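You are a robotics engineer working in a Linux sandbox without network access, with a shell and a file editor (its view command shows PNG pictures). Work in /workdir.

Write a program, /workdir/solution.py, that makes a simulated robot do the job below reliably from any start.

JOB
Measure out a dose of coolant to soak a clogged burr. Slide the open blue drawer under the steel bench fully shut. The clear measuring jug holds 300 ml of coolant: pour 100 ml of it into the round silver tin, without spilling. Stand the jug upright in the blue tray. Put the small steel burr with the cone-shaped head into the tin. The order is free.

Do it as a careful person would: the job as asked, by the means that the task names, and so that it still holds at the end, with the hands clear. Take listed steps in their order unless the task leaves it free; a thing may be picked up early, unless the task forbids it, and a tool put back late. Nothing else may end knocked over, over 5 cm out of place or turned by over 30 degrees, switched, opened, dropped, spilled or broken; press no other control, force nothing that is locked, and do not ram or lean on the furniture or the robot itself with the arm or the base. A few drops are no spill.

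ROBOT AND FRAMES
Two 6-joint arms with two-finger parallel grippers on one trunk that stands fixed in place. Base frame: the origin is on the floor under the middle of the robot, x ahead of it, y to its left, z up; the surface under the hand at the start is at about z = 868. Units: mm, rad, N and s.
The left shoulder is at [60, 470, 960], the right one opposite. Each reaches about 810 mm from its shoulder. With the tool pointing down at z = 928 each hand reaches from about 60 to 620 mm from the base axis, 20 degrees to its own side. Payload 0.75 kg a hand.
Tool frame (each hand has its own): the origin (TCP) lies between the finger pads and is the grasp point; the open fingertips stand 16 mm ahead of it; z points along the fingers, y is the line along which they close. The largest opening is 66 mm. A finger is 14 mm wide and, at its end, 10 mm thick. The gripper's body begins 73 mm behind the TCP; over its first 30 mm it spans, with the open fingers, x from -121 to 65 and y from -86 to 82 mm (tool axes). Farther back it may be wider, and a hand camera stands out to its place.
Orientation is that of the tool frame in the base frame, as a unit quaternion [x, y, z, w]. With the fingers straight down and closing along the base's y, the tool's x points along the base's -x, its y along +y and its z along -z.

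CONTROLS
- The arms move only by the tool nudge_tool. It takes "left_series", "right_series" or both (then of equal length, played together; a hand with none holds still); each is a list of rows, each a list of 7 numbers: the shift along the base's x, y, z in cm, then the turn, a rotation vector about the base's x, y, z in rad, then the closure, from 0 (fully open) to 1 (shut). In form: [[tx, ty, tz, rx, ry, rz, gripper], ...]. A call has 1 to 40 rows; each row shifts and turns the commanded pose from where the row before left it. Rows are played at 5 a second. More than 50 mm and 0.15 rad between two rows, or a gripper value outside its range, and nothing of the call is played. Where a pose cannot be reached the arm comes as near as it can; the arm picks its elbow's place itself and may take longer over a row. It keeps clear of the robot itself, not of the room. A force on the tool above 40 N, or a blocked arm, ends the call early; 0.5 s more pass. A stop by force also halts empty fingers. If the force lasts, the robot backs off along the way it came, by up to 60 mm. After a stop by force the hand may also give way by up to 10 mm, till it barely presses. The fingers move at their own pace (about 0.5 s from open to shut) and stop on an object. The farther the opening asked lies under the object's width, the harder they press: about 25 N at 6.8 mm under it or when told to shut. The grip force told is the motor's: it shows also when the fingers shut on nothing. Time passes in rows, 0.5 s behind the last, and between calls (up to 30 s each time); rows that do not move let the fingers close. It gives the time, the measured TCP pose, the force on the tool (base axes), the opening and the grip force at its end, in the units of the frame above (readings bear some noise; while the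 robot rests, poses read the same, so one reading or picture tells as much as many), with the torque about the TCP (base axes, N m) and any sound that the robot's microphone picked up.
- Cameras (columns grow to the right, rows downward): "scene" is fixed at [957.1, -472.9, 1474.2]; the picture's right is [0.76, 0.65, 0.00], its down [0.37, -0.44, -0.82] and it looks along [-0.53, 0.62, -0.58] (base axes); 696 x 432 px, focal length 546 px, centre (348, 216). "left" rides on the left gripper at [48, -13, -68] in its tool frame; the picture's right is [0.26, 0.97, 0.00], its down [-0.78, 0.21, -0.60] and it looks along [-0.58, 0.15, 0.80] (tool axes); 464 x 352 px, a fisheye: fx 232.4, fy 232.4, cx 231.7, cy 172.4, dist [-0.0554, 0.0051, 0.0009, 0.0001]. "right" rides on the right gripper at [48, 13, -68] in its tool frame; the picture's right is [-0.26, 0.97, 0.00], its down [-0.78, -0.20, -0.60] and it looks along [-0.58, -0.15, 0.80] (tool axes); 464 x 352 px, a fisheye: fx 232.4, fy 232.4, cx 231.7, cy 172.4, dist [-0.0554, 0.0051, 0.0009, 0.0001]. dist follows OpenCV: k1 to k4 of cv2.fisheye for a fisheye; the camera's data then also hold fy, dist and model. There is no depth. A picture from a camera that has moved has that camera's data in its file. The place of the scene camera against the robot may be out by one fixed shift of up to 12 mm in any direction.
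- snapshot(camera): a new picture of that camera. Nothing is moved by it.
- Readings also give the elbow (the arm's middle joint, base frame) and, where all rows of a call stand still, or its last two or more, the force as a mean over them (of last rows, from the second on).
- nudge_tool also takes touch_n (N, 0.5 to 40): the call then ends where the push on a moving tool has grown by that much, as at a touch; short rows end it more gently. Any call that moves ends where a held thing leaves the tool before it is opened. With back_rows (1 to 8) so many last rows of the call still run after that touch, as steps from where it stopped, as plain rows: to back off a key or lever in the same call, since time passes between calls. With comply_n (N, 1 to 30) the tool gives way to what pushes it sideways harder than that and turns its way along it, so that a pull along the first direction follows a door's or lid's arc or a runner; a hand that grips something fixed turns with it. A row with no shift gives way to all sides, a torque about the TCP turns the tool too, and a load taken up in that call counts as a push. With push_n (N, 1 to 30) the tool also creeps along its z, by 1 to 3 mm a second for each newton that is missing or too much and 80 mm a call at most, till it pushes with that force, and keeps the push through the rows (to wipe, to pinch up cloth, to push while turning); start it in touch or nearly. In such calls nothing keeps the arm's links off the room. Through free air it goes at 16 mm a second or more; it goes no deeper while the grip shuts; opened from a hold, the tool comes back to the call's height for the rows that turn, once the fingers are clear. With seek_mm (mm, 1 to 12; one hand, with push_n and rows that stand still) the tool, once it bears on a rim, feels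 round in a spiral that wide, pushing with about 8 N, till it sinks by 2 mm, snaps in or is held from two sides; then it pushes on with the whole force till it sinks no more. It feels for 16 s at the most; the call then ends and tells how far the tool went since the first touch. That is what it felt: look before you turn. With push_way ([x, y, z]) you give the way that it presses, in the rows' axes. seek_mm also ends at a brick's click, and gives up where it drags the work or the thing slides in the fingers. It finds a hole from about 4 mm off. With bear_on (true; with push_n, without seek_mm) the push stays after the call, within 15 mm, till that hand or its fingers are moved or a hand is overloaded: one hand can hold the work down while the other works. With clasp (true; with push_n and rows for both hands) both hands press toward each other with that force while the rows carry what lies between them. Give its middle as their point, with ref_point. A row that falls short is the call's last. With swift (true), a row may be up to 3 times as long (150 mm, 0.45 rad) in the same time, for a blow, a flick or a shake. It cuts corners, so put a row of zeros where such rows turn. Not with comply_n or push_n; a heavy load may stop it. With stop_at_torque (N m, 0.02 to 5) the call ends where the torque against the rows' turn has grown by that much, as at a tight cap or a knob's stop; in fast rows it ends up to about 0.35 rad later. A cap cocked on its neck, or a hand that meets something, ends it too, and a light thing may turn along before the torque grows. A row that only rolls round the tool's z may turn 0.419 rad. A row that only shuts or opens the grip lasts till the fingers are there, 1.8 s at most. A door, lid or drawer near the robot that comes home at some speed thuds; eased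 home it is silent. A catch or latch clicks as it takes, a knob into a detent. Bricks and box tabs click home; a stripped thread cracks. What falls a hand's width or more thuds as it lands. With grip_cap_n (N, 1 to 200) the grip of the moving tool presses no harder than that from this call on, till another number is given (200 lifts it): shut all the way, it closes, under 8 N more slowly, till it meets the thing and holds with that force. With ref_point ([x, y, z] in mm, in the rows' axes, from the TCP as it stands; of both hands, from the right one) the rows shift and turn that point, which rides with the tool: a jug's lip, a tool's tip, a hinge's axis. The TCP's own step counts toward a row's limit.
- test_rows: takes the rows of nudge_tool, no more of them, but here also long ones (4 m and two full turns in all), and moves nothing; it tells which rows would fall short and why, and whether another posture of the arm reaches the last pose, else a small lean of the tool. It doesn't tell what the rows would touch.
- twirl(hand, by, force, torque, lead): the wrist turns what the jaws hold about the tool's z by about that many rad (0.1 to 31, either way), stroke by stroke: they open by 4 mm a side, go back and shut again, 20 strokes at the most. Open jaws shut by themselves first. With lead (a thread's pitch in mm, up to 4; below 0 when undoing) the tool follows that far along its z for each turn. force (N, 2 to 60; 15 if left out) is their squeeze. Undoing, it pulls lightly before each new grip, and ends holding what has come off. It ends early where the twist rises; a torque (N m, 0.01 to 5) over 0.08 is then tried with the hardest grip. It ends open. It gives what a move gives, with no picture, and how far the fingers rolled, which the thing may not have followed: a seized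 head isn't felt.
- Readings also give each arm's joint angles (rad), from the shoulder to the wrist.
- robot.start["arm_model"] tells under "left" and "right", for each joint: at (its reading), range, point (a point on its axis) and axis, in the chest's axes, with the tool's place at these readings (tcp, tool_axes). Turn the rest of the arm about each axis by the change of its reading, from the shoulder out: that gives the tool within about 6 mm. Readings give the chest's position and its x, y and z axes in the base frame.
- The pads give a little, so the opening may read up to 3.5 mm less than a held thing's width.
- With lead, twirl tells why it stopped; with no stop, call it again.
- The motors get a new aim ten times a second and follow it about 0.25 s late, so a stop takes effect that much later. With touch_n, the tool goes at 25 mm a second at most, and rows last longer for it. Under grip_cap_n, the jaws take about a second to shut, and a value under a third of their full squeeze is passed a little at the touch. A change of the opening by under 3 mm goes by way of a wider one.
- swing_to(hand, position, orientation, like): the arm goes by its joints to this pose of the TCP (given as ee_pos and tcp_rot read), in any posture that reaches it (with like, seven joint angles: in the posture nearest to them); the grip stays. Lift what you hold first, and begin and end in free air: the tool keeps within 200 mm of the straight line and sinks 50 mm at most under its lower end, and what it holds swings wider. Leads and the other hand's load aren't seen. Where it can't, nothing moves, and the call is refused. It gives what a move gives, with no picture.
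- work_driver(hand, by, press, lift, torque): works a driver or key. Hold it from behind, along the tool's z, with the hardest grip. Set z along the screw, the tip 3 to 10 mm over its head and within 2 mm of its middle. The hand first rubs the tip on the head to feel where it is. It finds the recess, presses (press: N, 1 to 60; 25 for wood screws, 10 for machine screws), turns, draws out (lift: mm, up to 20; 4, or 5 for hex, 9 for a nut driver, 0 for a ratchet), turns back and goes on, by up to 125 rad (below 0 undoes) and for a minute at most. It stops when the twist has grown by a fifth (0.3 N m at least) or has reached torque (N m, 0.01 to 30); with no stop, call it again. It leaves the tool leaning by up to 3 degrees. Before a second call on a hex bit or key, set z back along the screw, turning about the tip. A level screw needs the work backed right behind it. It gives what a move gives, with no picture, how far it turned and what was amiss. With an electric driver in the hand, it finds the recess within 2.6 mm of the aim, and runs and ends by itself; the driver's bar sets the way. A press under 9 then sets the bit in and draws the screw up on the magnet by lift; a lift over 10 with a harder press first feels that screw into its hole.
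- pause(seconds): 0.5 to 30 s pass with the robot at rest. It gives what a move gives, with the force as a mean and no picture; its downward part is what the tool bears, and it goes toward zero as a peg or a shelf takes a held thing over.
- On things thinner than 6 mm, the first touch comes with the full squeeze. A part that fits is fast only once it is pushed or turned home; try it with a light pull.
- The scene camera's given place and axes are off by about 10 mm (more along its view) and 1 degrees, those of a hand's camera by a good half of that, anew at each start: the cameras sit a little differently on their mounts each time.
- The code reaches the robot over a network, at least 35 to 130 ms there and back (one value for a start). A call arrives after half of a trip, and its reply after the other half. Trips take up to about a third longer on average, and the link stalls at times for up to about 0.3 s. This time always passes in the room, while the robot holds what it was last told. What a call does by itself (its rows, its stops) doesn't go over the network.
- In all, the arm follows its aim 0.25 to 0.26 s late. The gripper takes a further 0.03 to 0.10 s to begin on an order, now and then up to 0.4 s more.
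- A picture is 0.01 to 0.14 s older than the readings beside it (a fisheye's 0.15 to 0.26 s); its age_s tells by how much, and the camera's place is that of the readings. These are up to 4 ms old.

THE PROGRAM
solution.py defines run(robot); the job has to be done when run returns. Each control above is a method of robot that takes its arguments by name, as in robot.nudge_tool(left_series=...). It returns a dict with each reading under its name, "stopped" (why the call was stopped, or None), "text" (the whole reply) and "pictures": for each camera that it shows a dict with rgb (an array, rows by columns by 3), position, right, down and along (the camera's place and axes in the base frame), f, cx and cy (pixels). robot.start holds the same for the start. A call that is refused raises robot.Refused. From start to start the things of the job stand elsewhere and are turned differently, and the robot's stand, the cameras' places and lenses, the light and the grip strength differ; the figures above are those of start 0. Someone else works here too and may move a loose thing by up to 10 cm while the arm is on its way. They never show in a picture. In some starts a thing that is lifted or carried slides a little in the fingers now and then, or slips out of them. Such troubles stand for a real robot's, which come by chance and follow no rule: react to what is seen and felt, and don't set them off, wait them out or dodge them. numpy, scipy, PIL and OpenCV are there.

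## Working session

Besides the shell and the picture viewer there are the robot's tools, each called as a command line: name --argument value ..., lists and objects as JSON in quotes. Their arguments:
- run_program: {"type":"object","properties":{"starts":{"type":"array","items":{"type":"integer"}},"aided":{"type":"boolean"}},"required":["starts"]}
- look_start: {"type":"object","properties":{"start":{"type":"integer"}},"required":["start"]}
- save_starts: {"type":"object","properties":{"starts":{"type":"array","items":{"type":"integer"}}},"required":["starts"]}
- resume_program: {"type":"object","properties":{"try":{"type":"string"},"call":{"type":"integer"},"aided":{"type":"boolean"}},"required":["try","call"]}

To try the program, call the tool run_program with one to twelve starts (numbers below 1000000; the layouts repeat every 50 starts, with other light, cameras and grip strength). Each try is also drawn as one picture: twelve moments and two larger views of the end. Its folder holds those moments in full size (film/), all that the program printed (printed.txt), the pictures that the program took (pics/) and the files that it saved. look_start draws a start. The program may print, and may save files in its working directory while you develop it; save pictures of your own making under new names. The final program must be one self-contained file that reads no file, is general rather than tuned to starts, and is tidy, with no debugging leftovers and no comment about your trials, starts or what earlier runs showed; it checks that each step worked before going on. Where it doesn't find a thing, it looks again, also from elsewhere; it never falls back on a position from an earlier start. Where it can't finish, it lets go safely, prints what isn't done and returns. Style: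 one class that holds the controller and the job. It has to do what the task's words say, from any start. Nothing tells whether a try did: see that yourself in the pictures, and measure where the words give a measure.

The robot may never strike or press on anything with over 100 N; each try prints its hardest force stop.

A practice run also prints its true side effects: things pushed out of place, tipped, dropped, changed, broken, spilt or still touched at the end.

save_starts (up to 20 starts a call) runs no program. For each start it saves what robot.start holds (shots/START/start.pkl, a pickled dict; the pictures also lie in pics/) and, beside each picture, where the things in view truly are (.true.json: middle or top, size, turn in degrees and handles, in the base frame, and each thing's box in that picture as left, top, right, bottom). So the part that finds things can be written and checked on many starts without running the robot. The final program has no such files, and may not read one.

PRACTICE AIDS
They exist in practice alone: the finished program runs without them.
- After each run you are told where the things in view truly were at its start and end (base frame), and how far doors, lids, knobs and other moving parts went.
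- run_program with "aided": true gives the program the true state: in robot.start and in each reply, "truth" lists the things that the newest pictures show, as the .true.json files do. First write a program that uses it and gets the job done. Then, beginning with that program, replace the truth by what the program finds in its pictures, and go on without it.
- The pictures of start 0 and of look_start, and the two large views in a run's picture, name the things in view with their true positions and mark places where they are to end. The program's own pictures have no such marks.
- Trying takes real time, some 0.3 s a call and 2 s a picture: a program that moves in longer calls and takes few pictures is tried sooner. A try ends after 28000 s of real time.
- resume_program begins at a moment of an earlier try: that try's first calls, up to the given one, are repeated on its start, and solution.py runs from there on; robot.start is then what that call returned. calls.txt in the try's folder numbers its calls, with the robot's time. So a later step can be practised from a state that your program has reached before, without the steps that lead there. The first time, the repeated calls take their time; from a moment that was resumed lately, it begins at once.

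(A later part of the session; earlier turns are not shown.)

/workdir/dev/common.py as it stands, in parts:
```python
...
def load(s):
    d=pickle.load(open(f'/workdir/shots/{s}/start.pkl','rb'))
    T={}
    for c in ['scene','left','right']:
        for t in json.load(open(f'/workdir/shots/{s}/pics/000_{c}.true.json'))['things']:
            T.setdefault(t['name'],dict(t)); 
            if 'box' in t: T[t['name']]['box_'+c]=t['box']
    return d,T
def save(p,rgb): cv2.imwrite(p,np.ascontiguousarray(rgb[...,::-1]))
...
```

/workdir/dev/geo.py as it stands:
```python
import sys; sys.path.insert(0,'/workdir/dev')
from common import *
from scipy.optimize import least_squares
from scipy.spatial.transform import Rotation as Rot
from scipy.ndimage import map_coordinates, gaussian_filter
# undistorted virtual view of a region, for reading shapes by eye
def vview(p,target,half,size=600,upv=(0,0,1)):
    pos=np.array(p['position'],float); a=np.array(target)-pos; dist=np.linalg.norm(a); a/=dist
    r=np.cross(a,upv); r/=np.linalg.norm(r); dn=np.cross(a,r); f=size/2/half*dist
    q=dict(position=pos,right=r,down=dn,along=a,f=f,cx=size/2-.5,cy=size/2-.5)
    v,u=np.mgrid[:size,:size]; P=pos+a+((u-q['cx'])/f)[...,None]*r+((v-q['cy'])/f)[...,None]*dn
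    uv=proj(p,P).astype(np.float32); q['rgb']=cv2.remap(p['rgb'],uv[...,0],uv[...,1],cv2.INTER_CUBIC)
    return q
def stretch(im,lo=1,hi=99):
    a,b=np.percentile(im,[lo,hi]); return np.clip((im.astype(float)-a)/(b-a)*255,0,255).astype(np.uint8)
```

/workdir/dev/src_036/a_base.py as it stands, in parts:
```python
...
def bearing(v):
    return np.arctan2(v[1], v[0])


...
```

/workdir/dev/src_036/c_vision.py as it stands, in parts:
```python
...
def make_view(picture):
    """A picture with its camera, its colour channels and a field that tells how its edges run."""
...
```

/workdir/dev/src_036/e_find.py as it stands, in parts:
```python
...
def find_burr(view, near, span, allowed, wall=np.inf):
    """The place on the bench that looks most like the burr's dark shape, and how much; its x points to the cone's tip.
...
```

```bash
cd /workdir; sed -n 1185,1341p solution.py; sed -n 1484,1807p solution.py
```

```text
    def push_drawer(self, front, firmly):
        """Ease the drawer in till it comes to a stop."""
        hand, (ready, nearly) = "left", best_of(self.ways_to_push(front), -20, "the hand cannot get at the drawer")
        self.set_grip(hand, 0)
        self.travel(hand, inverse(hand, shifted(ready, 110 * UP)))
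        self.move(hand, ready, 80)
        self.settle(hand, 4)
        self.move(hand, nearly, 20, learn=False)
        self.pushed = self.feel(hand, heading(0), 70, firmly, 2)
        self.move(hand, ready, 60, learn=False)
        self.move(hand, shifted(ready, 110 * UP))
        self.set_grip(hand, 66)

    def shut_drawer(self):
        looks = (self.see_drawer(np.array([x, y, DRAWER_TOP])) for x, y in product((330, 240), (180, 0, 380)))
        front = next((front for front in looks if front is not None), None)
        if front is None and self.pushed:
            return
        if front is None:
            raise RuntimeError("could not find the open drawer")
        for firmly in (6, 9, 12):
            closer = self.see_drawer(front)
            front = front if closer is None else closer
            self.push_drawer(front, firmly)
            if self.pushed and self.see_drawer(front + [50, 0, 0]) is None:
                return
        raise RuntimeError("the drawer does not shut")

    # ------------------------------------------------------------ the burr

    def burr_in(self, view, near, span):
        """The burr's pose on the bench within the right hand's reach, if this view shows it."""
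        edge, tin = self.where["bench"][0][0], self.where["tin"][0]

        def allowed(places):
            return ((places[..., 0] > edge) & (np.linalg.norm(places - SHOULDER["right"], axis=-1) < 720)
                    & (np.linalg.norm(places - tin, axis=-1) > 45))

        pose, score = find_burr(view, near, span, allowed)
        return pose if score > (0.78 if span > 50 else 0.7) else None

    def locate_burr(self, near):
        """Search the bench from several sides, and make sure of what turns up from close by."""
        for count, (aside, elevation) in enumerate(SIDES * 2):
            target = near + 30 * count * heading(2.4 * count)
            burr = self.burr_in(self.view_of("right", target, aside, elevation + 15, 300), target, 220)
            if burr is not None:
                burr = self.burr_in(self.view_of("right", burr[0], 0, 75, 190), burr[0], 120)
            if burr is not None:
                return burr
        raise RuntimeError("could not find the burr")

    def burr_grip(self, burr, bite):
        """The tool's pose with the fingertips astride the burr, so far along it, leaning away from what stands near."""
        def choices():
            for along, sideways, roll in product((0, -20, 20, -40, 40), (0, -8, 8, -14, 14), (0, np.pi)):
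                axes = burr[1] @ turn([rad(sideways), 0, 0]) @ tool_axes(0, rad(along), roll)
                tool = burr[0] + bite * burr[1][:, 0] - axes @ [3.5, 0, 16], axes
                path = [inverse("right", shifted(tool, by)) for by in (-10 * UP, 0 * UP, -90 * axes[:, 2])]
                if min(map(leeway, path)) > 0.05:
                    room = min(self.clearance("right", q, ["bench"], 24) for q in path[1:])
                    yield min(room, 10) + 10 * min(*map(leeway, path), 0.4) - abs(along) / 15 - abs(sideways) / 4, tool
        return best_of(choices(), -25, "the burr is out of reach")

    def holds_burr(self):
        return self.grip["right"] == 1 and 1.5 < self.width("right") < 14

    def take_burr(self, burr, bite):
        """Pick the burr up; give where it lies in the tool frame, or None if the hand has not got it."""
        hand, tool = "right", self.burr_grip(burr, bite)
        self.travel(hand, inverse(hand, shifted(tool, -90 * tool[1][:, 2])))
        self.settle(hand)
        burr = self.burr_in(self.look(hand), burr[0], 30)
        if burr is None:
            return None
        tool = self.burr_grip(burr, bite)
        self.set_grip(hand, 24)
        self.travel(hand, inverse(hand, shifted(tool, -90 * tool[1][:, 2])))
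        self.move(hand, shifted(tool, 35 * UP), 60)
        self.move(hand, shifted(tool, 12 * UP), 30)
        self.settle(hand, 2.5, 2)
        for opening in (13, 0) if abs(tool[1][2, 1]) > 0.1 else (0,):       # the lower of two leaning fingers lands first
            self.feel(hand, -UP, 32, 4.5, 15)
            self.ease_off(hand)
            self.set_grip(hand, opening)
        self.move(hand, shifted(tool, 25 * UP), 40)
        self.move(hand, shifted(tool, -90 * tool[1][:, 2]), 60)
        return (burr[0] + 4 * UP - tool[0]) @ tool[1] if self.holds_burr() else None

    def ways_into_tin(self, burr):
        tin = self.where["tin"][0]
        for lean, roll in product((0, 10, 20, 30), range(0, 360, 30)):
            axes = tool_axes(bearing(tin - SHOULDER["right"]), rad(lean), rad(roll))
            tool = tin + (18 + lean / 2) * UP - axes @ (burr * [0.6, 0.6, 1] - [0, 0, lean / 2]), axes
            path = [inverse("right", shifted(tool, z * UP)) for z in (0, 65)]
            if min(map(leeway, path)) > 0.05:
                room = min(self.clearance("right", path[0], ["bench", "tin"], 16), 20)
                yield room + 20 * min(*map(leeway, path), 0.3) - lean - np.abs(path[0] - self.aim["right"]).sum(), tool

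    def drop_burr(self, burr):
        """Lower the burr into the tin, where that now stands, and let it go just over the floor."""
        hand = "right"
        for _ in range(3):
            tin, tool = self.where["tin"][0], best_of(self.ways_into_tin(burr), -50, "the tin is out of reach")
            self.travel(hand, inverse(hand, shifted(tool, 65 * UP)))
            self.settle(hand)
            if not self.holds_burr():
                return
            if not self.spot(hand, self.look(hand), "tin"):
                self.locate(hand, ("tin",))
            elif np.linalg.norm(self.where["tin"][0] - tin) < 15:
                self.move(hand, shifted(tool, self.where["tin"][0] - tin), 40)
                self.set_grip(hand, 13)
                self.dropped = True
                self.move(hand, shifted(tool, 65 * UP), 60)
                return
        raise RuntimeError("the tin does not stay in its place")

    def burr_lies_in_tin(self):
        for aside in (0, 50, -50):
            view = self.view_of("right", self.where["tin"][0], aside, 85, 200)
            self.spot("right", view, "tin")
            tin = self.where["tin"][0]
            if find_burr(view, tin, 40, lambda places: np.linalg.norm(places - tin, axis=-1) < 33, 33)[1] > 0.67:
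                return True
        return False

    def lay_burr_back(self, tool):
        """Lay the burr down again, with the tool posed as it was to pick it up."""
        self.travel("right", inverse("right", shifted(tool, -90 * tool[1][:, 2])))
        self.move("right", shifted(tool, 4 * UP), 30)
        self.set_grip("right", 24)
        self.move("right", shifted(tool, -90 * tool[1][:, 2]), 60)

    def put_burr(self):
        self.park("left")
        if "tin" not in self.where:
            self.locate("right", ("tin",))
        if self.dropped and self.burr_lies_in_tin():
            return
        near = np.array([self.where["bench"][0][0] + 130, self.where["tin"][0][1] - 80, BENCH])
        for bite in (-7, -7, 2, -12, 2):
            burr = self.locate_burr(near)
            taken, near = self.take_burr(burr, bite), burr[0]
            try:
                if taken is not None:
                    self.drop_burr(taken)
            finally:
                if self.holds_burr():
                    self.lay_burr_back(self.burr_grip(burr, bite))
            self.set_grip("right", 66)
            if self.burr_lies_in_tin():
                return
        raise RuntimeError("the burr could not be got into the tin")

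    # ------------------------------------------------------------ planning for the jug

    def see_hold(self):
        """Learn how the jug now hangs in the fingers and tell whether it has slid; raise if it is lost or nearly so."""
        hand, grip, last = self.hold[:3]
        if not grip.widths[0] < self.width(hand) < grip.widths[1]:
            self.release(upright(compose(self.pose(hand), last)))
            raise RuntimeError("the fingers have not got the jug")
        if not self.hold.weight:
            return False
        for _ in range(2):
            view, (position, axes) = self.look(hand), self.pose(hand)
            view.update(eye=(view["eye"] - position) @ axes, axes=view["axes"] @ axes)
            seen, score = find_held(view, grip.held, last, axes[2], FULL - self.poured)
            if score > 0.33:
                break
        if score <= 0.33 or slid_far(seen, grip.held):
            self.hold = self.hold._replace(held=sunk((position, axes), seen if score > 0.33 else last))
            raise RuntimeError("the jug has slid far in the fingers")
        feet = project(view, np.array([pose[0] + 49 * pose[1][:, 0] for pose in (seen, last)]))
        slid = np.linalg.norm(feet[0] - feet[1]) > 1.5
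        self.hold = self.hold._replace(held=seen if slid else last)
        if np.linalg.norm(turn_of(seen[1].T @ grip.held[1])) > 0.3:
            raise RuntimeError("the jug has turned far in the fingers")
        return slid

    def last_look(self, hand):
        """The jug's pose as a hand sees it from close by; None if it is not where it was."""
        jug, level = self.where["jug"], level_of(FULL - self.poured)
        seen, score = fit(self.look(hand), lambda eye: jug_outline(eye, level), jug,
                          np.array([10, 10, 4, 0.03, 0.03, 0.08]), (10, 6, 4, 3, 2, 1.5))
        return seen if score > 0.3 and np.linalg.norm(seen[0] - jug[0]) < 20 else None

    def take_jug(self, hand, grip):
        """Shut the fingers on the jug, unless it has been moved meanwhile."""
        tool = compose(self.where["jug"], grip.tool)
        self.missed.append(wrist_of(tool))
        self.travel(hand, way_in(hand, grip, tool)[0])
        self.settle(hand)
        seen = self.last_look(hand)
        path = [None] if seen is None else way_in(hand, grip, (compose(seen, grip.tool)[0], tool[1]))
        if min(map(leeway, path)) < 0:
            self.forget("jug")
            return
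        self.set_grip(hand, grip.opening)
        for q in path[1 if grip.nod else 2:]:
            self.reach(hand, q, 30 if q is path[-1] else 60)
            self.settle(hand, 2.5, 2)
        self.set_grip(hand, 0)
        self.hold = self.hold_at(hand, grip, self.aim[hand])
        self.see_hold()
        self.missed.pop()

    def release(self, place):
        """Open the fingers and draw them back from the jug, which stands about at this place."""
        hand, grip = self.hold[:2]
        self.hold, self.where["jug"] = None, upright(place)
        self.forget("jug")
        self.ease_off(hand)
        self.set_grip(hand, grip.opening)
        for q in way_in(hand, grip, forward(hand, self.aim[hand]))[-2:0:-1]:
            if q is not None:
                self.reach(hand, q, 50)
        self.set_grip(hand, 66)

    def carry(self, place):
        """Carry the jug to hang upright over a place, and see after each leg of the way that it is still held well."""
        hand = self.hold.hand
        for _ in range(8):
            for leg in best_of(self.ways_to_carry(self.hold, self.aim[hand], place), -9, "there is no free way for the jug"):
                heavy = max(burden(self.hold, q) for q in (self.aim[hand], *leg)) > BURDEN - 0.6
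                stopped = self.follow(hand, leg, 35 if heavy or len(leg) == 1 else 60, learn=False)
                if self.see_hold() or stopped:
                    break
            else:
                return
        raise RuntimeError("the jug could not be carried")

    def put_jug(self, place):
        """Lower the jug onto the place under it, as upright as the arm's reach allows, and let go once that bears it."""
        hand, now = self.hold.hand, forward(self.hold.hand, self.aim[self.hold.hand])
        for tilt in rad(np.arange(0, 31, 5)):
            tool = compose(leaning(place, tilt), invert(self.hold.held))
            over = shifted(tool, min(14, self.pose(hand)[0][2] - tool[0][2]) * UP)
            if trace(hand, straight(now, over) + straight(over, shifted(tool, -30 * UP)), self.aim[hand]):
                self.move(hand, over, 30, learn=False)
                break
        self.feel(hand, -UP, 140, 6, 20)
        self.release(place)

    def stand_down(self):
        """Stand the jug at a free place near by, lifting it there if it has sunk."""
        hand, now = self.hold.hand, forward(self.hold.hand, self.aim[self.hold.hand])
        jug = compose(now, self.hold.held)
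        if not self.hold.weight:
            return self.release(upright(jug))
        rise = np.clip(12 - self.room(placed(JUG_BALLS, jug), ("jug",)), 0, 30) * UP
        tool, jug = shifted(now, rise), shifted(jug, rise)

        def merit(shift):
            place = shifted(upright(jug), shift)
            room = max(min(self.room_on_bench(place), 40) - self.too_deep(place) / 3, min(self.room_in_tray(place), 40))
            passing = min(self.room(placed(JUG_BALLS, shifted(jug, t * shift)), ("jug", "bench")) for t in (0, 0.3, 0.6, 1))
            spare = min(leeway(inverse(hand, pose)) for pose in (shifted(tool, shift), compose(place, HANDLE.tool)))
            return room + 3 * min(passing, 0) + 400 * min(spare, 0.06) - np.linalg.norm(shift) / 5

        def reachable(shift):
            return trace(hand, straight(now, tool) + straight(tool, shifted(tool, shift)), self.aim[hand])

        shifts = sorted((far * heading(way) for far in range(0, 200, 20) for way in TURNS[::15]), key=merit, reverse=True)
        shift = next(filter(reachable, shifts), 0 * UP)
        if shift.any():
            self.move(hand, tool, 30, learn=False)
            self.move(hand, shifted(tool, shift), 40, learn=False)
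        return self.put_jug(shifted(upright(jug), shift))

    def stand_for(self, taker):
        """Stand the jug on the bench where this hand can lift it by the handle, or nearer to that."""
        hold, hand = self.hold, self.hold.hand
        self.park(OTHER[hand])
        start = self.aim[hand]
        places = self.bench_places(taker) if hold.weight or start[2] > STRETCHED else self.swung_places(hold, start, taker)
        place = best_of([self.best_stand(hold, start, places, 8)], -9, "there is no free place for the jug")
        if hold.weight:
            self.carry(place)
            self.put_jug(place)
        else:
            path = best_of(self.ways_to_slide(hold, start, place), -9, "there is no free way for the jug")
            self.follow(hand, path, 40, learn=False)
            self.stand_down()

    def fetch(self, taker):
        """Get the jug into this hand, by its handle, shifting it on the bench first as often as that takes."""
        for _ in range(8):
            self.locate_for(taker, ("jug", "tin"))
            hand, grip = self.best_grip(taker)
            self.park(OTHER[hand])
            self.take_jug(hand, grip)
            if self.holds_jug(taker) and self.hold.weight:
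                return
            if self.hold:
                self.stand_for(taker)
        raise RuntimeError("could not get hold of the jug")

    # ------------------------------------------------------------ pouring

    def tipped(self, way, roll, tilt):
        """The right arm's joints for a tilt of the jug over the tin."""
        return inverse("right", compose(pouring(self.where["tin"][0], way, roll, tilt), invert(self.hold.held)))

    def ways_to_pour(self):
        tin = self.where["tin"][0]
        for aside, roll in product(rad(np.arange(40, 111, 5)), rad(np.arange(0, 25, 4))):
            way = bearing(tin - SHOULDER["right"]) + aside
            path = [self.tipped(way, roll, tilt) for tilt in (0, 20, 40, 50, 60, 70)]
            least = min(map(leeway, path))
            if least > 0.04:
                room = min(self.room(self.balls("right", q), ("jug", "bench")) for q in path)
                footing = self.room_on_bench(upright(pouring(tin, way, roll, 0)))
                if room > 8:
                    yield (6 * min(least, 0.11) + min(room, 25) / 100 + min(footing, 15) / 200
                           - 2 * roll ** 2 - abs(aside - rad(70)) / 8), (way, roll)

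    def tip(self, way, roll, start, end, speed):
        path = [self.tipped(way, roll, tilt) for tilt in np.linspace(start, end, int(abs(end - start) / 4) + 3)[1:]]
        if min(map(leeway, path)) < 0 or self.follow("right", path, speed, learn=False):
            raise RuntimeError("the arm could not tilt the jug")

    def gauge(self, tin):
        """The coolant in the tin in ml, as the left hand's camera sees it; None if the tin has moved or seems emptier."""
        doses, standing = [], (tin[0] + TIN_DEPTH * (tin[1][:, 2] - UP), np.eye(3))
        while not doses or (len(doses) < 3 and not self.poured - 5 < doses[0] < 0.8 * DOSE):
            view = self.look("left")
            seen, score = fit(view, tin_outline, standing, np.array([3, 3, 3, 0.01, 0.01, 1e-3]), (3, 2, 1.5, 1.2))
            if score < 0.4:
                return None
            seeming = dose_in(view, seen)
            doses.append(seeming - self.dropped * min(DISPLACED, 0.3 * seeming))
        return np.median(doses) if np.median(doses) > self.poured - 20 else None

    def pitch(self):
        """By how many degrees the spout has sunk since the jug was taken."""
        return np.degrees(turn_of(self.hold.held[1].T @ self.hold.grip.held[1])[1])

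    def instalment(self, way, roll, rest, peak):
        """Tilt the jug by short steps and let it run a while; break off, and tell so, as soon as it slides in the fingers."""
        for tilt in np.arange(peak, rest + 1.5, -2)[::-1]:
            self.tip(way, roll, rest, tilt, 25)
            if self.see_hold():
                return tilt, True
            rest = tilt
        self.call("pause", seconds=1.8)
        return rest, False

    def instalments(self, way, roll, tin):
        """Tilt a little farther each time, reading the tin in between, when the jug is tilted back and the coolant at rest."""
        rest, peak, slid, pitch = 48, None, False, self.pitch()
        try:
            self.tip(way, roll, 0, rest, 60)
            self.settle("right", 3, 2)
            for _ in range(20):
                dose = self.gauge(tin)
                if dose is None:
                    return
                gain, self.poured = dose - self.poured, dose
                slid |= self.see_hold()
                step = min(self.pitch() - pitch, 0) - 1.5 if slid else tilt_step(DOSE - dose, gain)
                peak, pitch = self.peak + 4 * roll if peak is None else peak + step, self.pitch()
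                if dose >= ENOUGH or peak > 72:
                    return
                top, slid = self.instalment(way, roll, min(rest, peak - 2), peak)
                rest, self.peak = top - 6, max(self.peak, top - 4 * roll - 3.5)
                self.tip(way, roll, top, rest, 30)
                self.call("pause", seconds=1.5)
        finally:
            if self.hold:
                self.hold = self.hold._replace(weight=self.weight())
                self.tip(way, roll, rest - 4, 0, 60)

    def pour_dose(self):
        if self.poured >= ENOUGH:
            return
        self.fetch("right")
        for aside in (25, 40, 10, 25, 0):
            tin = self.where["tin"][0]
            way, roll = best_of(self.ways_to_pour(), -1, "the jug cannot be brought over the tin")
            self.park("left")
            self.carry(upright(pouring(tin, way, roll, 0)))
            view = self.view_of("left", tin + 60 * UP, aside, 38, 280, self.tipped(way, roll, 70))
            if not self.spot("left", view, "tin"):
                self.locate("left", ("tin",))
                continue
            seen = self.search(view, "tin", 30)
            dose = None if seen is None else self.gauge(seen)
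            if dose is None or np.linalg.norm(self.where["tin"][0] - tin) > 15:
                continue
            self.poured = dose
            if self.poured < ENOUGH:
                self.instalments(way, roll, seen)
            if self.poured >= ENOUGH:
                return
        raise RuntimeError(f"the tin holds only about {self.poured:.0f} ml")

    # ------------------------------------------------------------ the tray

    def tray_places(self):
        """Places well inside the tray, the best first for the hand that holds the jug."""
        places = []
        for x, y, yaw in product(range(-120, 121, 20), range(-40, 41, 20), TURNS[::5]):
            place = compose(self.where["tray"], (np.array([x, y, TRAY_FLOOR]), about_z(yaw)))
            room = self.room_in_tray(place)
            if room > 15:
                places.append((min(room, 60) / 150 - np.hypot(x, y) / 2000, place))
        return sorted(places, key=lambda pair: -pair[0])

    def jug_in_tray(self):
        self.locate_for("left", ("jug",))
        self.locate_tray()
        x, y, _ = compose(invert(self.where["tray"]), self.where["jug"])[0]
        return abs(x) < 155 and abs(y) < 80

    def carry_to_tray(self):
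        """Carry the jug over the tray, and on after it if it has been moved; give the place for the jug."""
        for _ in range(3):
            stand = self.best_stand(self.hold, self.aim["left"], self.tray_places(), 12)
            place = best_of([stand], -9, "the tray is out of reach")
            self.carry(place)
            tray = self.tray_from_scene()
            if tray is None or np.linalg.norm(tray[0] - self.where["tray"][0]) < 30:
                return place
            self.where["tray"] = tray
        raise RuntimeError("the tray does not stay in its place")

    def stow_jug(self):
        if self.hold:
            self.stand_for("left")
        for _ in range(3):
            if self.jug_in_tray():
                return
            self.fetch("left")
            self.put_jug(self.carry_to_tray())
        raise RuntimeError("the jug does not stand in the tray")

    # ------------------------------------------------------------ the whole job

    def recover(self):
        """Take up the arms where they stand after some trouble, and stand the jug down if it is held."""
        for hand in HANDS:
            self.resync(hand)
        if self.hold:
            self.stand_down()
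        self.troubled = False

    def let_go(self):
        """Stand the jug down if it is still held, and take both hands out of the way."""
        if self.hold:
            self.stand_down()
        for hand in HANDS:
            self.set_grip(hand, 66)
            self.park(hand)

    def attempt(self, task, step, times):
        """Try a step till it has worked; tell whether it has."""
        for _ in range(times):
            try:
                if self.troubled:
                    self.recover()
                step()
                return True
            except (RuntimeError, self.robot.Refused) as trouble:
                print(f"Trouble in trying to {task}: {trouble}")
                self.troubled = True
        return False

    def work(self):
        steps = [("find the things", self.survey, 3), ("shut the drawer", self.shut_drawer, 3),
                 ("put the burr into the tin", self.put_burr, 3), ("pour the dose", self.pour_dose, 7),
                 ("stand the jug in the tray", self.stow_jug, 7), ("clear the hands", self.let_go, 3)]
        undone = [task for task, step, times in steps if not self.attempt(task, step, times)]
        if self.poured > TOO_MUCH:
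            undone.append(f"keep to the dose, as the tin holds about {self.poured:.0f} ml")
        print("Not done: " + "; ".join(undone) if undone else f"Done; the tin holds about {self.poured:.0f} ml.")


def run(robot):
    Job(robot).work()
```

```bash
cd /workdir; sed -n 1,100p solution.py; sed -n 789,1012p solution.py
```

```text
"""Shut the drawer, put the burr into the tin, pour 100 ml of coolant, stand the jug in the tray."""
from collections import namedtuple
from itertools import groupby, islice, product

import cv2
import numpy as np
from scipy.spatial.distance import cdist
from scipy.spatial.transform import Rotation

rad = np.radians
UP = np.array([0.0, 0.0, 1.0])
HANDS = ("left", "right")
OTHER = {"left": "right", "right": "left"}
BENCH = 880.0
DRAWER_TOP = 835
TIN_BORE, TIN_DEPTH = 42.0, 47.8
DISPLACED = 10.5            # by how many ml the tin looks fuller than it is once the coolant covers the burr
TRAY_FLOOR = 4.0
FULL, DOSE, ENOUGH, TOO_MUCH = 300.0, 100.0, 95.0, 110.0
LIFT, OVER = 28.0, 72.0     # how high the jug is carried beside the things, and over them
STRIP = 190.0               # how far from the bench's edge the jug is best kept, short of the things farther back
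JUG_WEIGHT = 4.0            # in N, full
PLATE = (175.0, 835.0)      # front edge and top of the plate that the arms stand on


# ---------------------------------------------------------------- rotations

def turn(vector):
    return cv2.Rodrigues(np.asarray(vector, float))[0]


def turn_of(matrix):
    return Rotation.from_matrix(matrix).as_rotvec()


def about_y(a):
    c, s = np.cos(a), np.sin(a)
    return np.array([[c, 0, s], [0, 1, 0], [-s, 0, c]])


def about_z(a):
    c, s = np.cos(a), np.sin(a)
    return np.array([[c, -s, 0], [s, c, 0], [0, 0, 1]])


def heading(a):
    return np.array([np.cos(a), np.sin(a), 0.0])


def bearing(v):
    return np.arctan2(v[1], v[0])


def wrap(a):
    return (a + np.pi) % (2 * np.pi) - np.pi


def unit(v):
    return v / (np.linalg.norm(v, axis=-1, keepdims=True) + 1e-9)


def tool_axes(azimuth, lean, roll=0.0):
    """Tool frame whose fingers lean from straight down toward an azimuth."""
    return about_z(azimuth) @ about_y(np.pi - lean) @ about_z(roll)


def compose(a, b):
    """The pose b, given in the frame of the pose a, in the base frame. A pose is (position, axes)."""
    return a[0] + a[1] @ b[0], a[1] @ b[1]


def invert(a):
    return -a[0] @ a[1], a[1].T


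def shifted(pose, by):
    return pose[0] + by, pose[1]


def blend(a, b, t):
    """The pose at the share t of the way between two poses."""
    return a[0] + (b[0] - a[0]) * t, turn(turn_of(b[1] @ a[1].T) * t) @ a[1]


# ---------------------------------------------------------------- the arms

SHOULDER = {"left": np.array([60.0, 470.0, 960.0]), "right": np.array([60.0, -470.0, 960.0])}
SENSE = {"left": -1, "right": 1}
UPPER_ARM = np.array([59.6, 0.0, 300.0])
FOREARM, HAND = 300.0, 199.8
LOW = rad([-80, -70, 24, -150, 9, -170])        # the working range, inside the joints' own
HIGH = rad([110, 66, 150, 150, 122, 170])
STRETCHED = rad(54)         # the elbow, below which an arm cannot move the jug freely
JAMMING = rad(48)           # the elbow, below which the joints' friction reads as a large force
BURDEN = 12.3               # the most that a shoulder is asked to lift, in N m
OFFSET_SPREAD = rad([1.3, 1.3, 1.5, 2.5, 1.8, 2.5])
TILT_NOISE = {"tin": rad(2.5), "jug": rad(1.5)}
SLOT = {"left": slice(0, 6), "right": slice(6, 12), "tin": slice(12, 14), "jug": slice(14, 16)}


    """The controller of the two arms and their cameras, and the steps of the job."""

    def __init__(self, robot):
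        self.robot = robot
        self.state = dict(robot.start)
        self.offset = {h: np.zeros(6) for h in HANDS}       # how far the joints stand from their readings
        self.doubt = np.diag([*OFFSET_SPREAD, *OFFSET_SPREAD, *[300.0] * 4]) ** 2
        self.grip = dict.fromkeys(HANDS, 0.0)
        self.aim = {h: self.joints(h) for h in HANDS}       # where the joints are meant to be
        self.sent = {h: self.pose(h) for h in HANDS}        # the pose last commanded
        self.bias = {h: np.zeros(6) for h in HANDS}         # learnt remainder of the joints' lag
        self.way = {h: np.zeros(6) for h in HANDS}          # direction in which each joint last moved
        self.hold = None                                    # how the jug is held, while it is
        self.missed = []                                    # where the wrist was to be in grips that failed
        self.mount = dict.fromkeys(HANDS)                   # error of a hand camera's given place
        self.camera = {h: compose(invert(self.pose(h)), (view["eye"], view["axes"].T))
                       for h in HANDS for view in [make_view(robot.start["pictures"][h])]}
        self.where = {"bench": (np.array([280.0, 0, BENCH]), np.eye(3))}
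        self.turns = 0                                      # evidence for each turn of the jug
        self.scene_shift = np.zeros(3)                      # how far off the fixed camera sees the tray
        self.troubled = False                               # whether a step has broken off
        self.pushed = False                                 # whether the drawer has been pushed to a stop
        self.dropped = False                                # whether the burr has been let go over the tin
        self.poured = 0.0
        self.peak = 56.0                                    # a tilt in degrees at which nothing runs yet

    # ------------------------------------------------------------ moving the soft arms

    def call(self, control, **arguments):
        reply = getattr(self.robot, control)(**arguments)
        self.state.update(reply)
        return reply

    def joints(self, hand):
        return np.delete(self.state[hand + "_joint angles"], 2) + self.offset[hand]

    def pose(self, hand):
        q = self.joints(hand)
        read = np.array(self.state[hand + "_ee_pos"], float), Rotation.from_quat(self.state[hand + "_tcp_rot"]).as_matrix()
        return compose(forward(hand, q), compose(invert(forward(hand, q - self.offset[hand])), read))

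    def width(self, hand):
        return self.state[hand + "_grip_width"]

    def holds_jug(self, hand):
        return self.hold is not None and self.hold.hand == hand

    def lag(self, hand, q, way):
        """How far each joint's command has to lead, against its offset, its friction and the weight of a load."""
        lines, points, tool = chain(hand, q)
        reach = np.linalg.norm((points[3] - points[0])[:2]) / 500
        friction = rad([0.15, 0.25 + 0.9 * reach, 0.5, 0.3, 0.35, 0.1])
        sag = rad([0, -1.4 * reach, 0, 0, 0, 0])
        if self.holds_jug(hand):
            jug = compose(tool, self.hold.held)
            torque = np.sum(np.cross(jug[0] + 40 * jug[1][:, 2] - points, -self.hold.weight * UP) * lines, axis=1)
            sag = sag - torque / 1000 / [100, 200, 130, 25, 30, 15]
            friction[1] += abs(torque[1]) / 1000 / 350
        return sag + friction * way - self.offset[hand]

    def play(self, hand, poses):
        """Send commanded poses as rows; tell why the arm did not get there, if it did not."""
        rows = []
        for pose in poses:
            for step in straight(self.sent[hand], pose, 45, 0.14):
                shift, twist = step[0] - self.sent[hand][0], turn_of(step[1] @ self.sent[hand][1].T)
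                rows.append([*(shift / 10).tolist(), *twist.tolist(), self.grip[hand]])
                self.sent[hand] = step
        for first in range(0, len(rows), 40):
            reply = self.call("nudge_tool", **{hand + "_series": rows[first:first + 40]})
            if reply["stopped"] or "out of reach" in reply["text"]:
                return reply["stopped"] or "out of reach"
        return None

    def follow(self, hand, path, speed=100.0, learn=True):
        """Lead the joints through a list of angles, at a speed of the tool in mm/s."""
        knots = np.array(stairs([self.aim[hand], *path]))
        poses = [forward(hand, q) for q in knots]
        length = np.cumsum([0] + [max(np.linalg.norm(b[0] - a[0]), 220 * np.abs(v - u).max(), 1e-3)
                                  for a, b, u, v in zip(poses, poses[1:], knots, knots[1:])])
        t = np.linspace(0, 1, int(length[-1] / (0.2 * speed) * 1.25) + 2)
        eased = length[-1] * (t - 0.1 * np.sin(2 * np.pi * t))
        dense = np.array([np.interp(eased, length, column) for column in knots.T]).T
        way, commands = self.way[hand], []
        for last, q in zip([self.joints(hand), *dense[1:]], dense[1:]):
            way = np.clip(way + (q - last) / rad(0.2), -1, 1)
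            if q[2] < JAMMING:
                way[1:3] = 0 if self.holds_jug(hand) else np.sign(way[1] + way[2] / 2)
            commands.append(forward(hand, q + self.bias[hand] + self.lag(hand, q, way)))
        stopped = self.play(hand, commands)
        self.aim[hand], self.way[hand] = knots[-1], way
        if stopped:
            self.resync(hand)
        elif learn:
            miss = np.clip(knots[-1] - self.joints(hand), -0.03, 0.03)
            if knots[-1][2] < JAMMING:
                miss[1:3] = miss[1] + miss[2] / 2, 0
            self.bias[hand] = self.bias[hand] + miss
        return stopped

    def reach(self, hand, goal, speed):
        """Go a short way by the joints, going on after the stops that mere friction brings on a stretched arm."""
        for _ in range(4):
            if not self.follow(hand, joint_line(self.aim[hand], goal), speed) or self.aim[hand][2] > STRETCHED:
                return

    def settle(self, hand, tolerance=2.0, rounds=4):
        """Work off what the joints still lack of their aim."""
        for _ in range(rounds if self.aim[hand][2] > JAMMING else 0):
            (position, axes), (wanted, wanted_axes) = self.pose(hand), forward(hand, self.aim[hand])
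            if max(np.linalg.norm(position - wanted), 120 * np.linalg.norm(turn_of(axes @ wanted_axes.T))) < tolerance:
                return
            self.follow(hand, [self.aim[hand]])

    def resync(self, hand):
        """Put the robot's commanded pose in step with ours, where the arm now stands."""
        self.aim[hand], self.bias[hand], self.way[hand] = self.joints(hand), np.zeros(6), np.zeros(6)
        command = self.aim[hand] + self.lag(hand, self.aim[hand], self.way[hand])
        self.sent[hand] = position, axes = forward(hand, command)
        self.call("swing_to", hand=hand, position=position.tolist(),
                  orientation=Rotation.from_matrix(axes).as_quat().tolist(), like=np.insert(command, 2, 0).tolist())

    def move(self, hand, pose, speed=100.0, learn=True):
        """Move the tool along a straight line."""
        path = trace(hand, straight(forward(hand, self.aim[hand]), pose), self.aim[hand])
        if path is None:
            raise RuntimeError("a pose is out of the arm's reach")
        return self.follow(hand, path, speed, learn)

    def feel(self, hand, way, farthest, behind, speed):
        """Go on by short steps till the tool stays so much farther behind its aim; tell whether it has met something so."""
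        start, step, lags = forward(hand, self.aim[hand]), min(4, speed), []
        for gone in range(step, farthest, step):
            stopped = self.move(hand, shifted(start, gone * way), speed, learn=False)
            lags.append(gone + (start[0] - self.pose(hand)[0]) @ way)
            if stopped or lags[-1] > min(lags[0], 7) + behind:
                return True
        return False

    def ease_off(self, hand):
        """Take the place where the arm has come to rest as its aim, so that it presses no longer."""
        self.aim[hand], self.way[hand] = self.joints(hand), np.zeros(6)
        self.follow(hand, [self.aim[hand]], learn=False)

    def set_grip(self, hand, opening):
        self.grip[hand] = float(np.clip(1 - opening / 66, 0, 1))
        self.play(hand, [self.sent[hand]] * 2)

    # ------------------------------------------------------------ finding a free way

    def balls(self, hand, q, opening=None):
        balls = arm_balls(hand, q, self.width(hand) if opening is None else opening)
        if not self.holds_jug(hand):
            return balls
        return np.vstack([balls, placed(JUG_BALLS, compose(forward(hand, q), self.hold.held))])

    def room(self, balls, ignore=()):
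        """The least gap between these balls and the things or the furniture."""
        return min(gap(balls, balls[:, 0] - PLATE[0], balls[:, 2] - PLATE[1]),
                   *(gap_to(balls, name, pose) for name, pose in self.where.items() if name not in ignore))

    def clearance(self, hand, q, ignore=(), opening=None, other=None):
        """The least gap that an arm leaves to the things, the furniture and the other arm."""
        balls = self.balls(hand, q, opening)
        ignore = (*ignore, "jug") if self.hold else ignore
        other = self.balls(OTHER[hand], self.aim[OTHER[hand]] if other is None else other)
        return min(self.room(balls, ignore), (cdist(balls[:, :3], other[:, :3]) - balls[:, 3:] - other[:, 3]).min() - 25)

    def route(self, hand, goal):
        """A free path of the joints to a goal, over the things if need be; None if there is none."""
        start = self.aim[hand]
        least = min(30, self.clearance(hand, start) - 4, self.clearance(hand, goal) - 4)

        def free(a, b):
            return b is not None and all(self.clearance(hand, q) > least for q in joint_line(a, b))

        def raised(q, rise):
            (position, axes), outward = forward(hand, q), heading(SENSE[hand] * q[0])
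            lifts = [hoisted(hand, q, rise), *(inverse(hand, (position + rise * way, axes))
                                               for way in (UP, UP - outward, UP / 2 - axes[:, 2]))]
            return next((lift for lift in (*lifts, q - [0, rise / 500, 0, 0, 0, 0]) if free(q, lift)), q)

        for rise in (0, 40, 90, 150, 220):
            a, b = raised(start, rise), raised(goal, rise)
            if free(a, b):
                return joint_line(start, a) + joint_line(a, b) + joint_line(b, goal)
        return None

    def travel(self, hand, goal):
        """Go to these joint angles through free air."""
        patience = 8
        while patience > 0 and goal is not None:
            path = self.route(hand, goal)
            if path is None:
                break
            if not self.follow(hand, path, 200):
                return
            patience -= 1 if self.aim[hand][2] < STRETCHED else 3
        raise RuntimeError(f"the {hand} arm found no free way")

    def park(self, hand):
        self.travel(hand, inverse(hand, (SHOULDER[hand] + [250, SENSE[hand] * 20, 170], tool_axes(0, rad(20)))))

    # ------------------------------------------------------------ looking

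    def look(self, camera):
        return self.mend(camera, self.call("snapshot", camera=camera)["pictures"][camera])

    def mend(self, camera, picture):
        """The view in a picture; that of a hand is put right for its camera's place and has the fingers left out."""
        view = make_view(picture)
        if camera in HANDS:
            tool = self.pose(camera)
            self.place_camera(camera, view)
            if self.mount[camera] is None and self.width(camera) > 65:
                error, score = mount_error(view, tool)
                self.mount[camera] = error if score > 0.75 else None
                self.place_camera(camera, view)
            cover_fingers(view, tool, self.width(camera))
        return view

    def place_camera(self, hand, view):
        eye, axes = compose(self.pose(hand), self.camera[hand])
        view.update(eye=eye if self.mount[hand] is None else eye + axes @ self.mount[hand], axes=axes.T)
```

```bash
cd /workdir/dev; cat > k12.py <<'E'
import glob,json,sys,numpy as np
for r in sorted(glob.glob('/workdir/runs/036_*')+glob.glob('/workdir/runs/037_*')):
    F=sorted(glob.glob(r+'/pics/*.json'))
    F=[f for f in F if 'true' not in f]
    rows=[(int(f.split('/')[-1][:3]),f.split('_')[-1][:-5],json.load(open(f))) for f in F]
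    # right pictures after the drawer (first gap of >25 calls after a left picture), up to the first level look at the jug
    k=next(i for i in range(1,len(rows)) if rows[i][0]-rows[i-1][0]>20 and rows[i-1][1]=='left')
    out=[]
    for n,c,j in rows[k:]:
        if c=='right':
            if j['position'][2]<1010 and j['along'][2]>-0.75: break
            out.append('%d:%d'%(n,j['position'][2]))
        elif out and len(out)>4: break
    print(r.split('/')[-1],len(out),' '.join(out))
E
python k12.py
```

```text
036_start40 8 74:1161 76:1056 78:1049 96:1037 103:1073 106:1165 110:1061 133:1169
036_start41 6 73:1167 76:1064 78:1054 101:1045 108:1082 111:1172
036_start42 6 77:1162 80:1064 83:1052 99:1041 107:1080 110:1169
036_start43 8 72:1168 74:1068 78:1028 94:1043 101:1084 105:1169 108:1066 128:1169
036_start44 6 64:1165 66:1066 70:1029 87:1034 95:1084 98:1174
036_start45 9 71:1167 73:1070 76:1049 97:1040 104:1084 107:1168 115:1043 138:1163 140:1158
036_start46 12 72:1155 74:1060 77:1023 95:1035 102:1072 105:1163 109:1061 134:1170 139:1060 160:1169 165:1058 184:1169
036_start47 8 71:1162 73:1064 76:1027 95:1027 103:1079 106:1167 111:1063 133:1168
036_start48 8 79:1163 82:1064 84:1046 102:1037 109:1080 112:1168 117:1060 138:1167
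036_start49 8 71:1160 73:1062 75:1026 92:1041 99:1074 103:1160 111:1063 136:1167
037_start10013 10 73:1165 75:1065 77:1029 95:1035 102:1081 105:1169 110:1033 133:1171 141:1063 166:1171
037_start1003 10 69:1164 71:1059 73:1026 91:1039 93:1167 95:1019 103:1080 106:1164 111:1045 136:1169
037_start11004 9 80:1161 82:1059 84:1028 102:1039 109:1073 112:1167 120:1067 146:1170 149:1165
037_start12039 12 79:1160 81:1063 84:1052 102:1044 109:1081 112:1172 115:1165 121:1065 147:1168 149:1164 151:1176 154:1261
037_start2009 8 71:1167 73:1067 75:1030 94:1048 102:1086 105:1170 110:1047 132:1171
037_start3020 6 68:1161 70:1059 73:1026 93:1043 102:1076 105:1165
037_start4024 8 67:1158 69:1059 71:1024 93:1039 100:1075 103:1164 107:1030 129:1165
037_start5029 6 71:1153 73:1055 76:1024 98:1021 106:1075 109:1159
037_start6031 8 74:1167 76:1068 79:1054 96:1042 103:1086 107:1171 111:1067 134:1165
037_start7032 12 71:1160 73:1062 78:1027 98:1080 100:1077 102:1078 104:1159 106:1062 114:1052 134:1035 141:1077 145:1167
037_start8036 9 75:1166 77:1068 80:1028 99:1044 102:1168 104:1025 111:1074 115:1163 117:1157
037_start9037 6 73:1157 75:1060 78:1052 99:1043 106:1075 110:1159
```

```bash
cd /workdir/dev; cat > k13.py <<'E'
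from vis import *
import glob,json
from PIL import Image
def pic(f): return dict(json.load(open(f[:-4]+'.json')),rgb=np.array(Image.open(f).convert('RGB')))
r='/workdir/runs/037_start7032/pics/%03d_right.png'
for n in (71,73,78,98,100,104,106,114):
    v=make_view(pic(r%n)); tin=np.array([617,-294,880.])
    p,s=find_burr(v,np.array([540,-370,880.]),120,lambda P:np.linalg.norm(P-tin,axis=-1)>45)
    print(n,np.round(p[0]),round(np.degrees(bearing(p[1][:,0]))),round(s,2))
E
python k13.py
```

```text
71 [ 520. -300.  880.] 180 0.85
73 [ 520. -300.  880.] 180 0.86
78 [ 518. -294.  880.] 180 0.87
98 [ 566. -378.  880.] -68 0.88
100 [ 564. -378.  880.] -68 0.91
104 [ 568. -374.  880.] -68 0.87
106 [ 564. -376.  880.] -68 0.89
114 [ 558. -364.  880.] -68 0.93
```

View /workdir/runs/037_start1003/film.png

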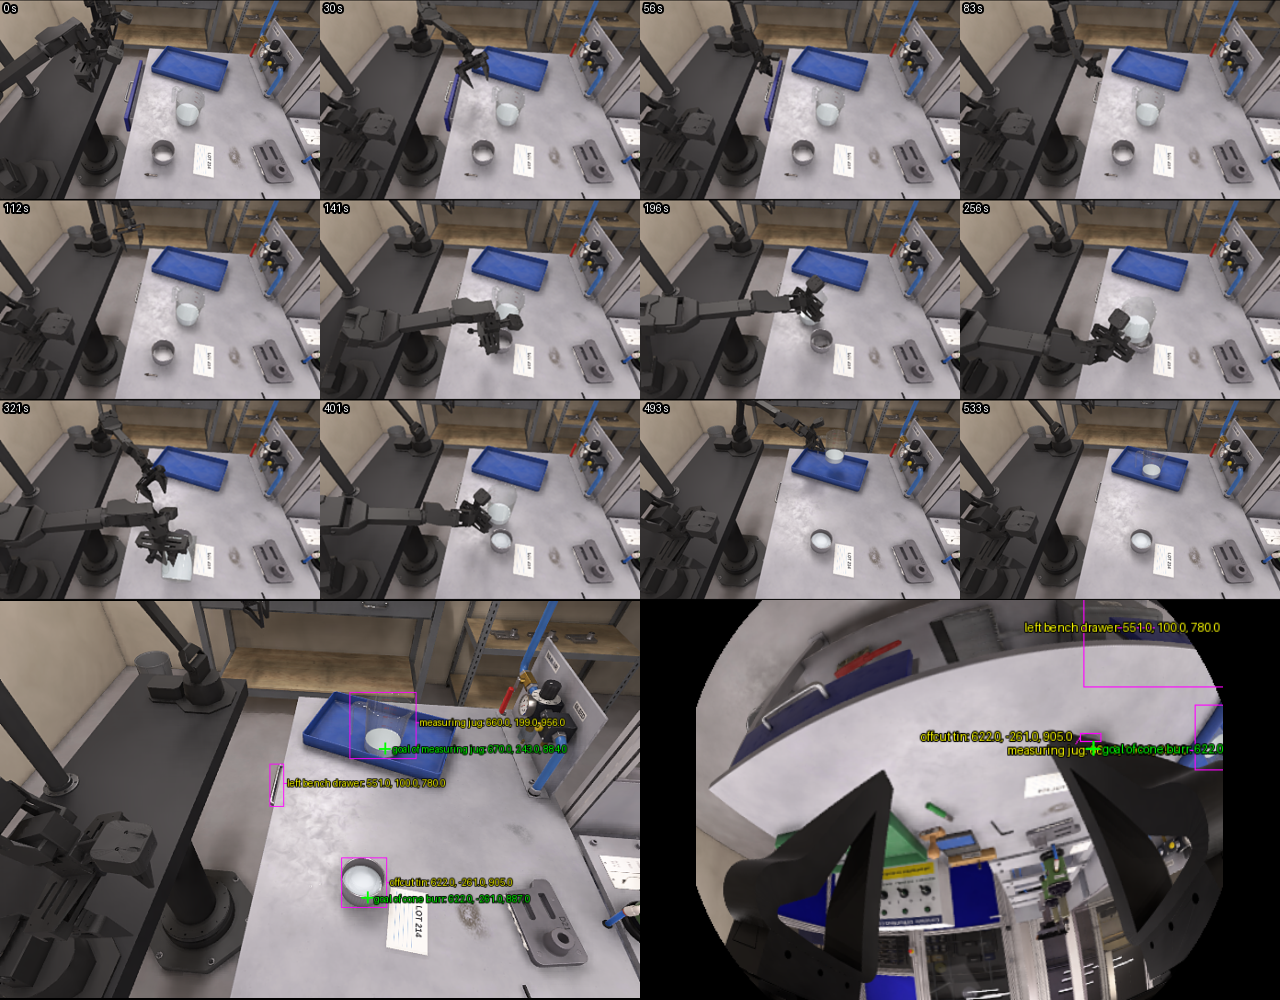

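```bash
cd /workdir/dev; cat > k14.py <<'E'
import glob,json,cv2,numpy as np
from PIL import Image
T=[]
for r,ns in (('037_start1003',(71,73,91,93)),('037_start8036',(77,80,99,102))):
    for n in ns:
        im=np.ascontiguousarray(cv2.resize(np.array(Image.open('/workdir/runs/%s/pics/%03d_right.png'%(r,n)).convert('RGB')),(348,264),interpolation=cv2.INTER_AREA))
        cv2.putText(im,'%s #%d'%(r[9:],n),(3,16),0,0.5,(255,255,0),1,cv2.LINE_AA); T.append(im)
F=sorted(glob.glob('/workdir/runs/037_start7032/film/*.png')); print([f.split('/')[-1] for f in F])
for f in F[3:7]:
    im=np.array(Image.open(f).convert('RGB')); h,w=im.shape[:2]
    im=np.ascontiguousarray(cv2.resize(im[int(h*.4):,int(w*.25):int(w*.25)+int(h*.6*348/264)],(348,264),interpolation=cv2.INTER_CUBIC))
    cv2.putText(im,'7032 '+f.split('/')[-1],(3,16),0,0.5,(255,255,0),1,cv2.LINE_AA); T.append(im)
Image.fromarray(np.vstack([np.hstack(T[k:k+4]) for k in range(0,len(T),4)])).save('a.png')
E
python k14.py; grep -n snapshot ../runs/037_start7032/calls.txt | sed -n 8,22p | tr '\n' ';'; echo; grep -c swing ../runs/036_*/calls.txt ../runs/037_*/calls.txt; grep swing ../runs/036_*/calls.txt ../runs/037_*/calls.txt
```

```text
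['00_0s.png', '01_31s.png', '02_52s.png', '03_87s.png', '04_113s.png', '05_140s.png', '06_185s.png', '07_232s.png', '08_292s.png', '09_399s.png', '10_478s.png', '11_517s.png']
20:20 45.3 s snapshot;21:21 45.5 s snapshot;23:23 49.0 s snapshot;25:25 50.0 s snapshot;51:51 112.6 s snapshot;54:54 119.1 s snapshot;56:56 121.3 s snapshot;60:60 125.8 s snapshot;77:77 149.8 s snapshot;79:79 151.1 s snapshot;81:81 152.5 s snapshot;83:83 154.9 s snapshot;85:85 157.4 s snapshot;92:92 171.1 s snapshot;110:110 191.6 s snapshot;
../runs/036_start40/calls.txt:2
../runs/036_start41/calls.txt:2
../runs/036_start42/calls.txt:2
../runs/036_start43/calls.txt:6
../runs/036_start44/calls.txt:4
../runs/036_start45/calls.txt:2
../runs/036_start46/calls.txt:3
../runs/036_start47/calls.txt:4
../runs/036_start48/calls.txt:2
../runs/036_start49/calls.txt:2
../runs/037_start10013/calls.txt:3
../runs/037_start1003/calls.txt:2
../runs/037_start11004/calls.txt:2
../runs/037_start12039/calls.txt:2
../runs/037_start2009/calls.txt:3
../runs/037_start3020/calls.txt:2
../runs/037_start4024/calls.txt:2
../runs/037_start5029/calls.txt:2
../runs/037_start6031/calls.txt:2
../runs/037_start7032/calls.txt:2
../runs/037_start8036/calls.txt:2
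../runs/037_start9037/calls.txt:4
../runs/036_start40/calls.txt:1 1.5 s swing_to
../runs/036_start40/calls.txt:2 2.3 s swing_to
../runs/036_start41/calls.txt:1 1.6 s swing_to
../runs/036_start41/calls.txt:2 2.4 s swing_to
../runs/036_start42/calls.txt:1 2.0 s swing_to
../runs/036_start42/calls.txt:2 2.7 s swing_to
../runs/036_start43/calls.txt:1 1.4 s swing_to
../runs/036_start43/calls.txt:2 2.2 s swing_to
../runs/036_start43/calls.txt:311 456.7 s swing_to
../runs/036_start43/calls.txt:312 457.5 s swing_to
../runs/036_start43/calls.txt:348 507.0 s swing_to
../runs/036_start43/calls.txt:349 507.8 s swing_to
../runs/036_start44/calls.txt:1 1.5 s swing_to
../runs/036_start44/calls.txt:2 2.3 s swing_to
../runs/036_start44/calls.txt:90 154.3 s swing_to
../runs/036_start44/calls.txt:91 155.0 s swing_to
../runs/036_start45/calls.txt:1 1.8 s swing_to
../runs/036_start45/calls.txt:2 2.6 s swing_to
../runs/036_start46/calls.txt:1 1.6 s swing_to
../runs/036_start46/calls.txt:2 2.4 s swing_to
../runs/036_start46/calls.txt:46 101.5 s swing_to
../runs/036_start47/calls.txt:1 1.5 s swing_to
../runs/036_start47/calls.txt:2 2.3 s swing_to
../runs/036_start47/calls.txt:130 228.0 s swing_to
../runs/036_start47/calls.txt:131 228.9 s swing_to
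../runs/036_start48/calls.txt:1 1.6 s swing_to
../runs/036_start48/calls.txt:2 2.4 s swing_to
../runs/036_start49/calls.txt:1 1.9 s swing_to
../runs/036_start49/calls.txt:2 2.7 s swing_to
../runs/037_start10013/calls.txt:1 1.5 s swing_to
../runs/037_start10013/calls.txt:2 2.3 s swing_to
../runs/037_start10013/calls.txt:47 106.5 s swing_to
../runs/037_start1003/calls.txt:1 1.4 s swing_to
../runs/037_start1003/calls.txt:2 2.2 s swing_to
../runs/037_start11004/calls.txt:1 1.5 s swing_to
../runs/037_start11004/calls.txt:2 2.3 s swing_to
../runs/037_start12039/calls.txt:1 1.6 s swing_to
../runs/037_start12039/calls.txt:2 2.3 s swing_to
../runs/037_start2009/calls.txt:1 1.6 s swing_to
../runs/037_start2009/calls.txt:2 2.4 s swing_to
../runs/037_start2009/calls.txt:75 142.8 s swing_to
../runs/037_start3020/calls.txt:1 1.5 s swing_to
../runs/037_start3020/calls.txt:2 2.2 s swing_to
../runs/037_start4024/calls.txt:1 1.6 s swing_to
../runs/037_start4024/calls.txt:2 2.4 s swing_to
../runs/037_start5029/calls.txt:1 1.6 s swing_to
../runs/037_start5029/calls.txt:2 2.5 s swing_to
../runs/037_start6031/calls.txt:1 1.4 s swing_to
../runs/037_start6031/calls.txt:2 2.2 s swing_to
../runs/037_start7032/calls.txt:1 1.5 s swing_to
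../runs/037_start7032/calls.txt:2 2.3 s swing_to
../runs/037_start8036/calls.txt:1 1.4 s swing_to
../runs/037_start8036/calls.txt:2 2.2 s swing_to
../runs/037_start9037/calls.txt:1 1.5 s swing_to
../runs/037_start9037/calls.txt:2 2.3 s swing_to
../runs/037_start9037/calls.txt:265 382.0 s swing_to
../runs/037_start9037/calls.txt:266 382.8 s swing_to
```

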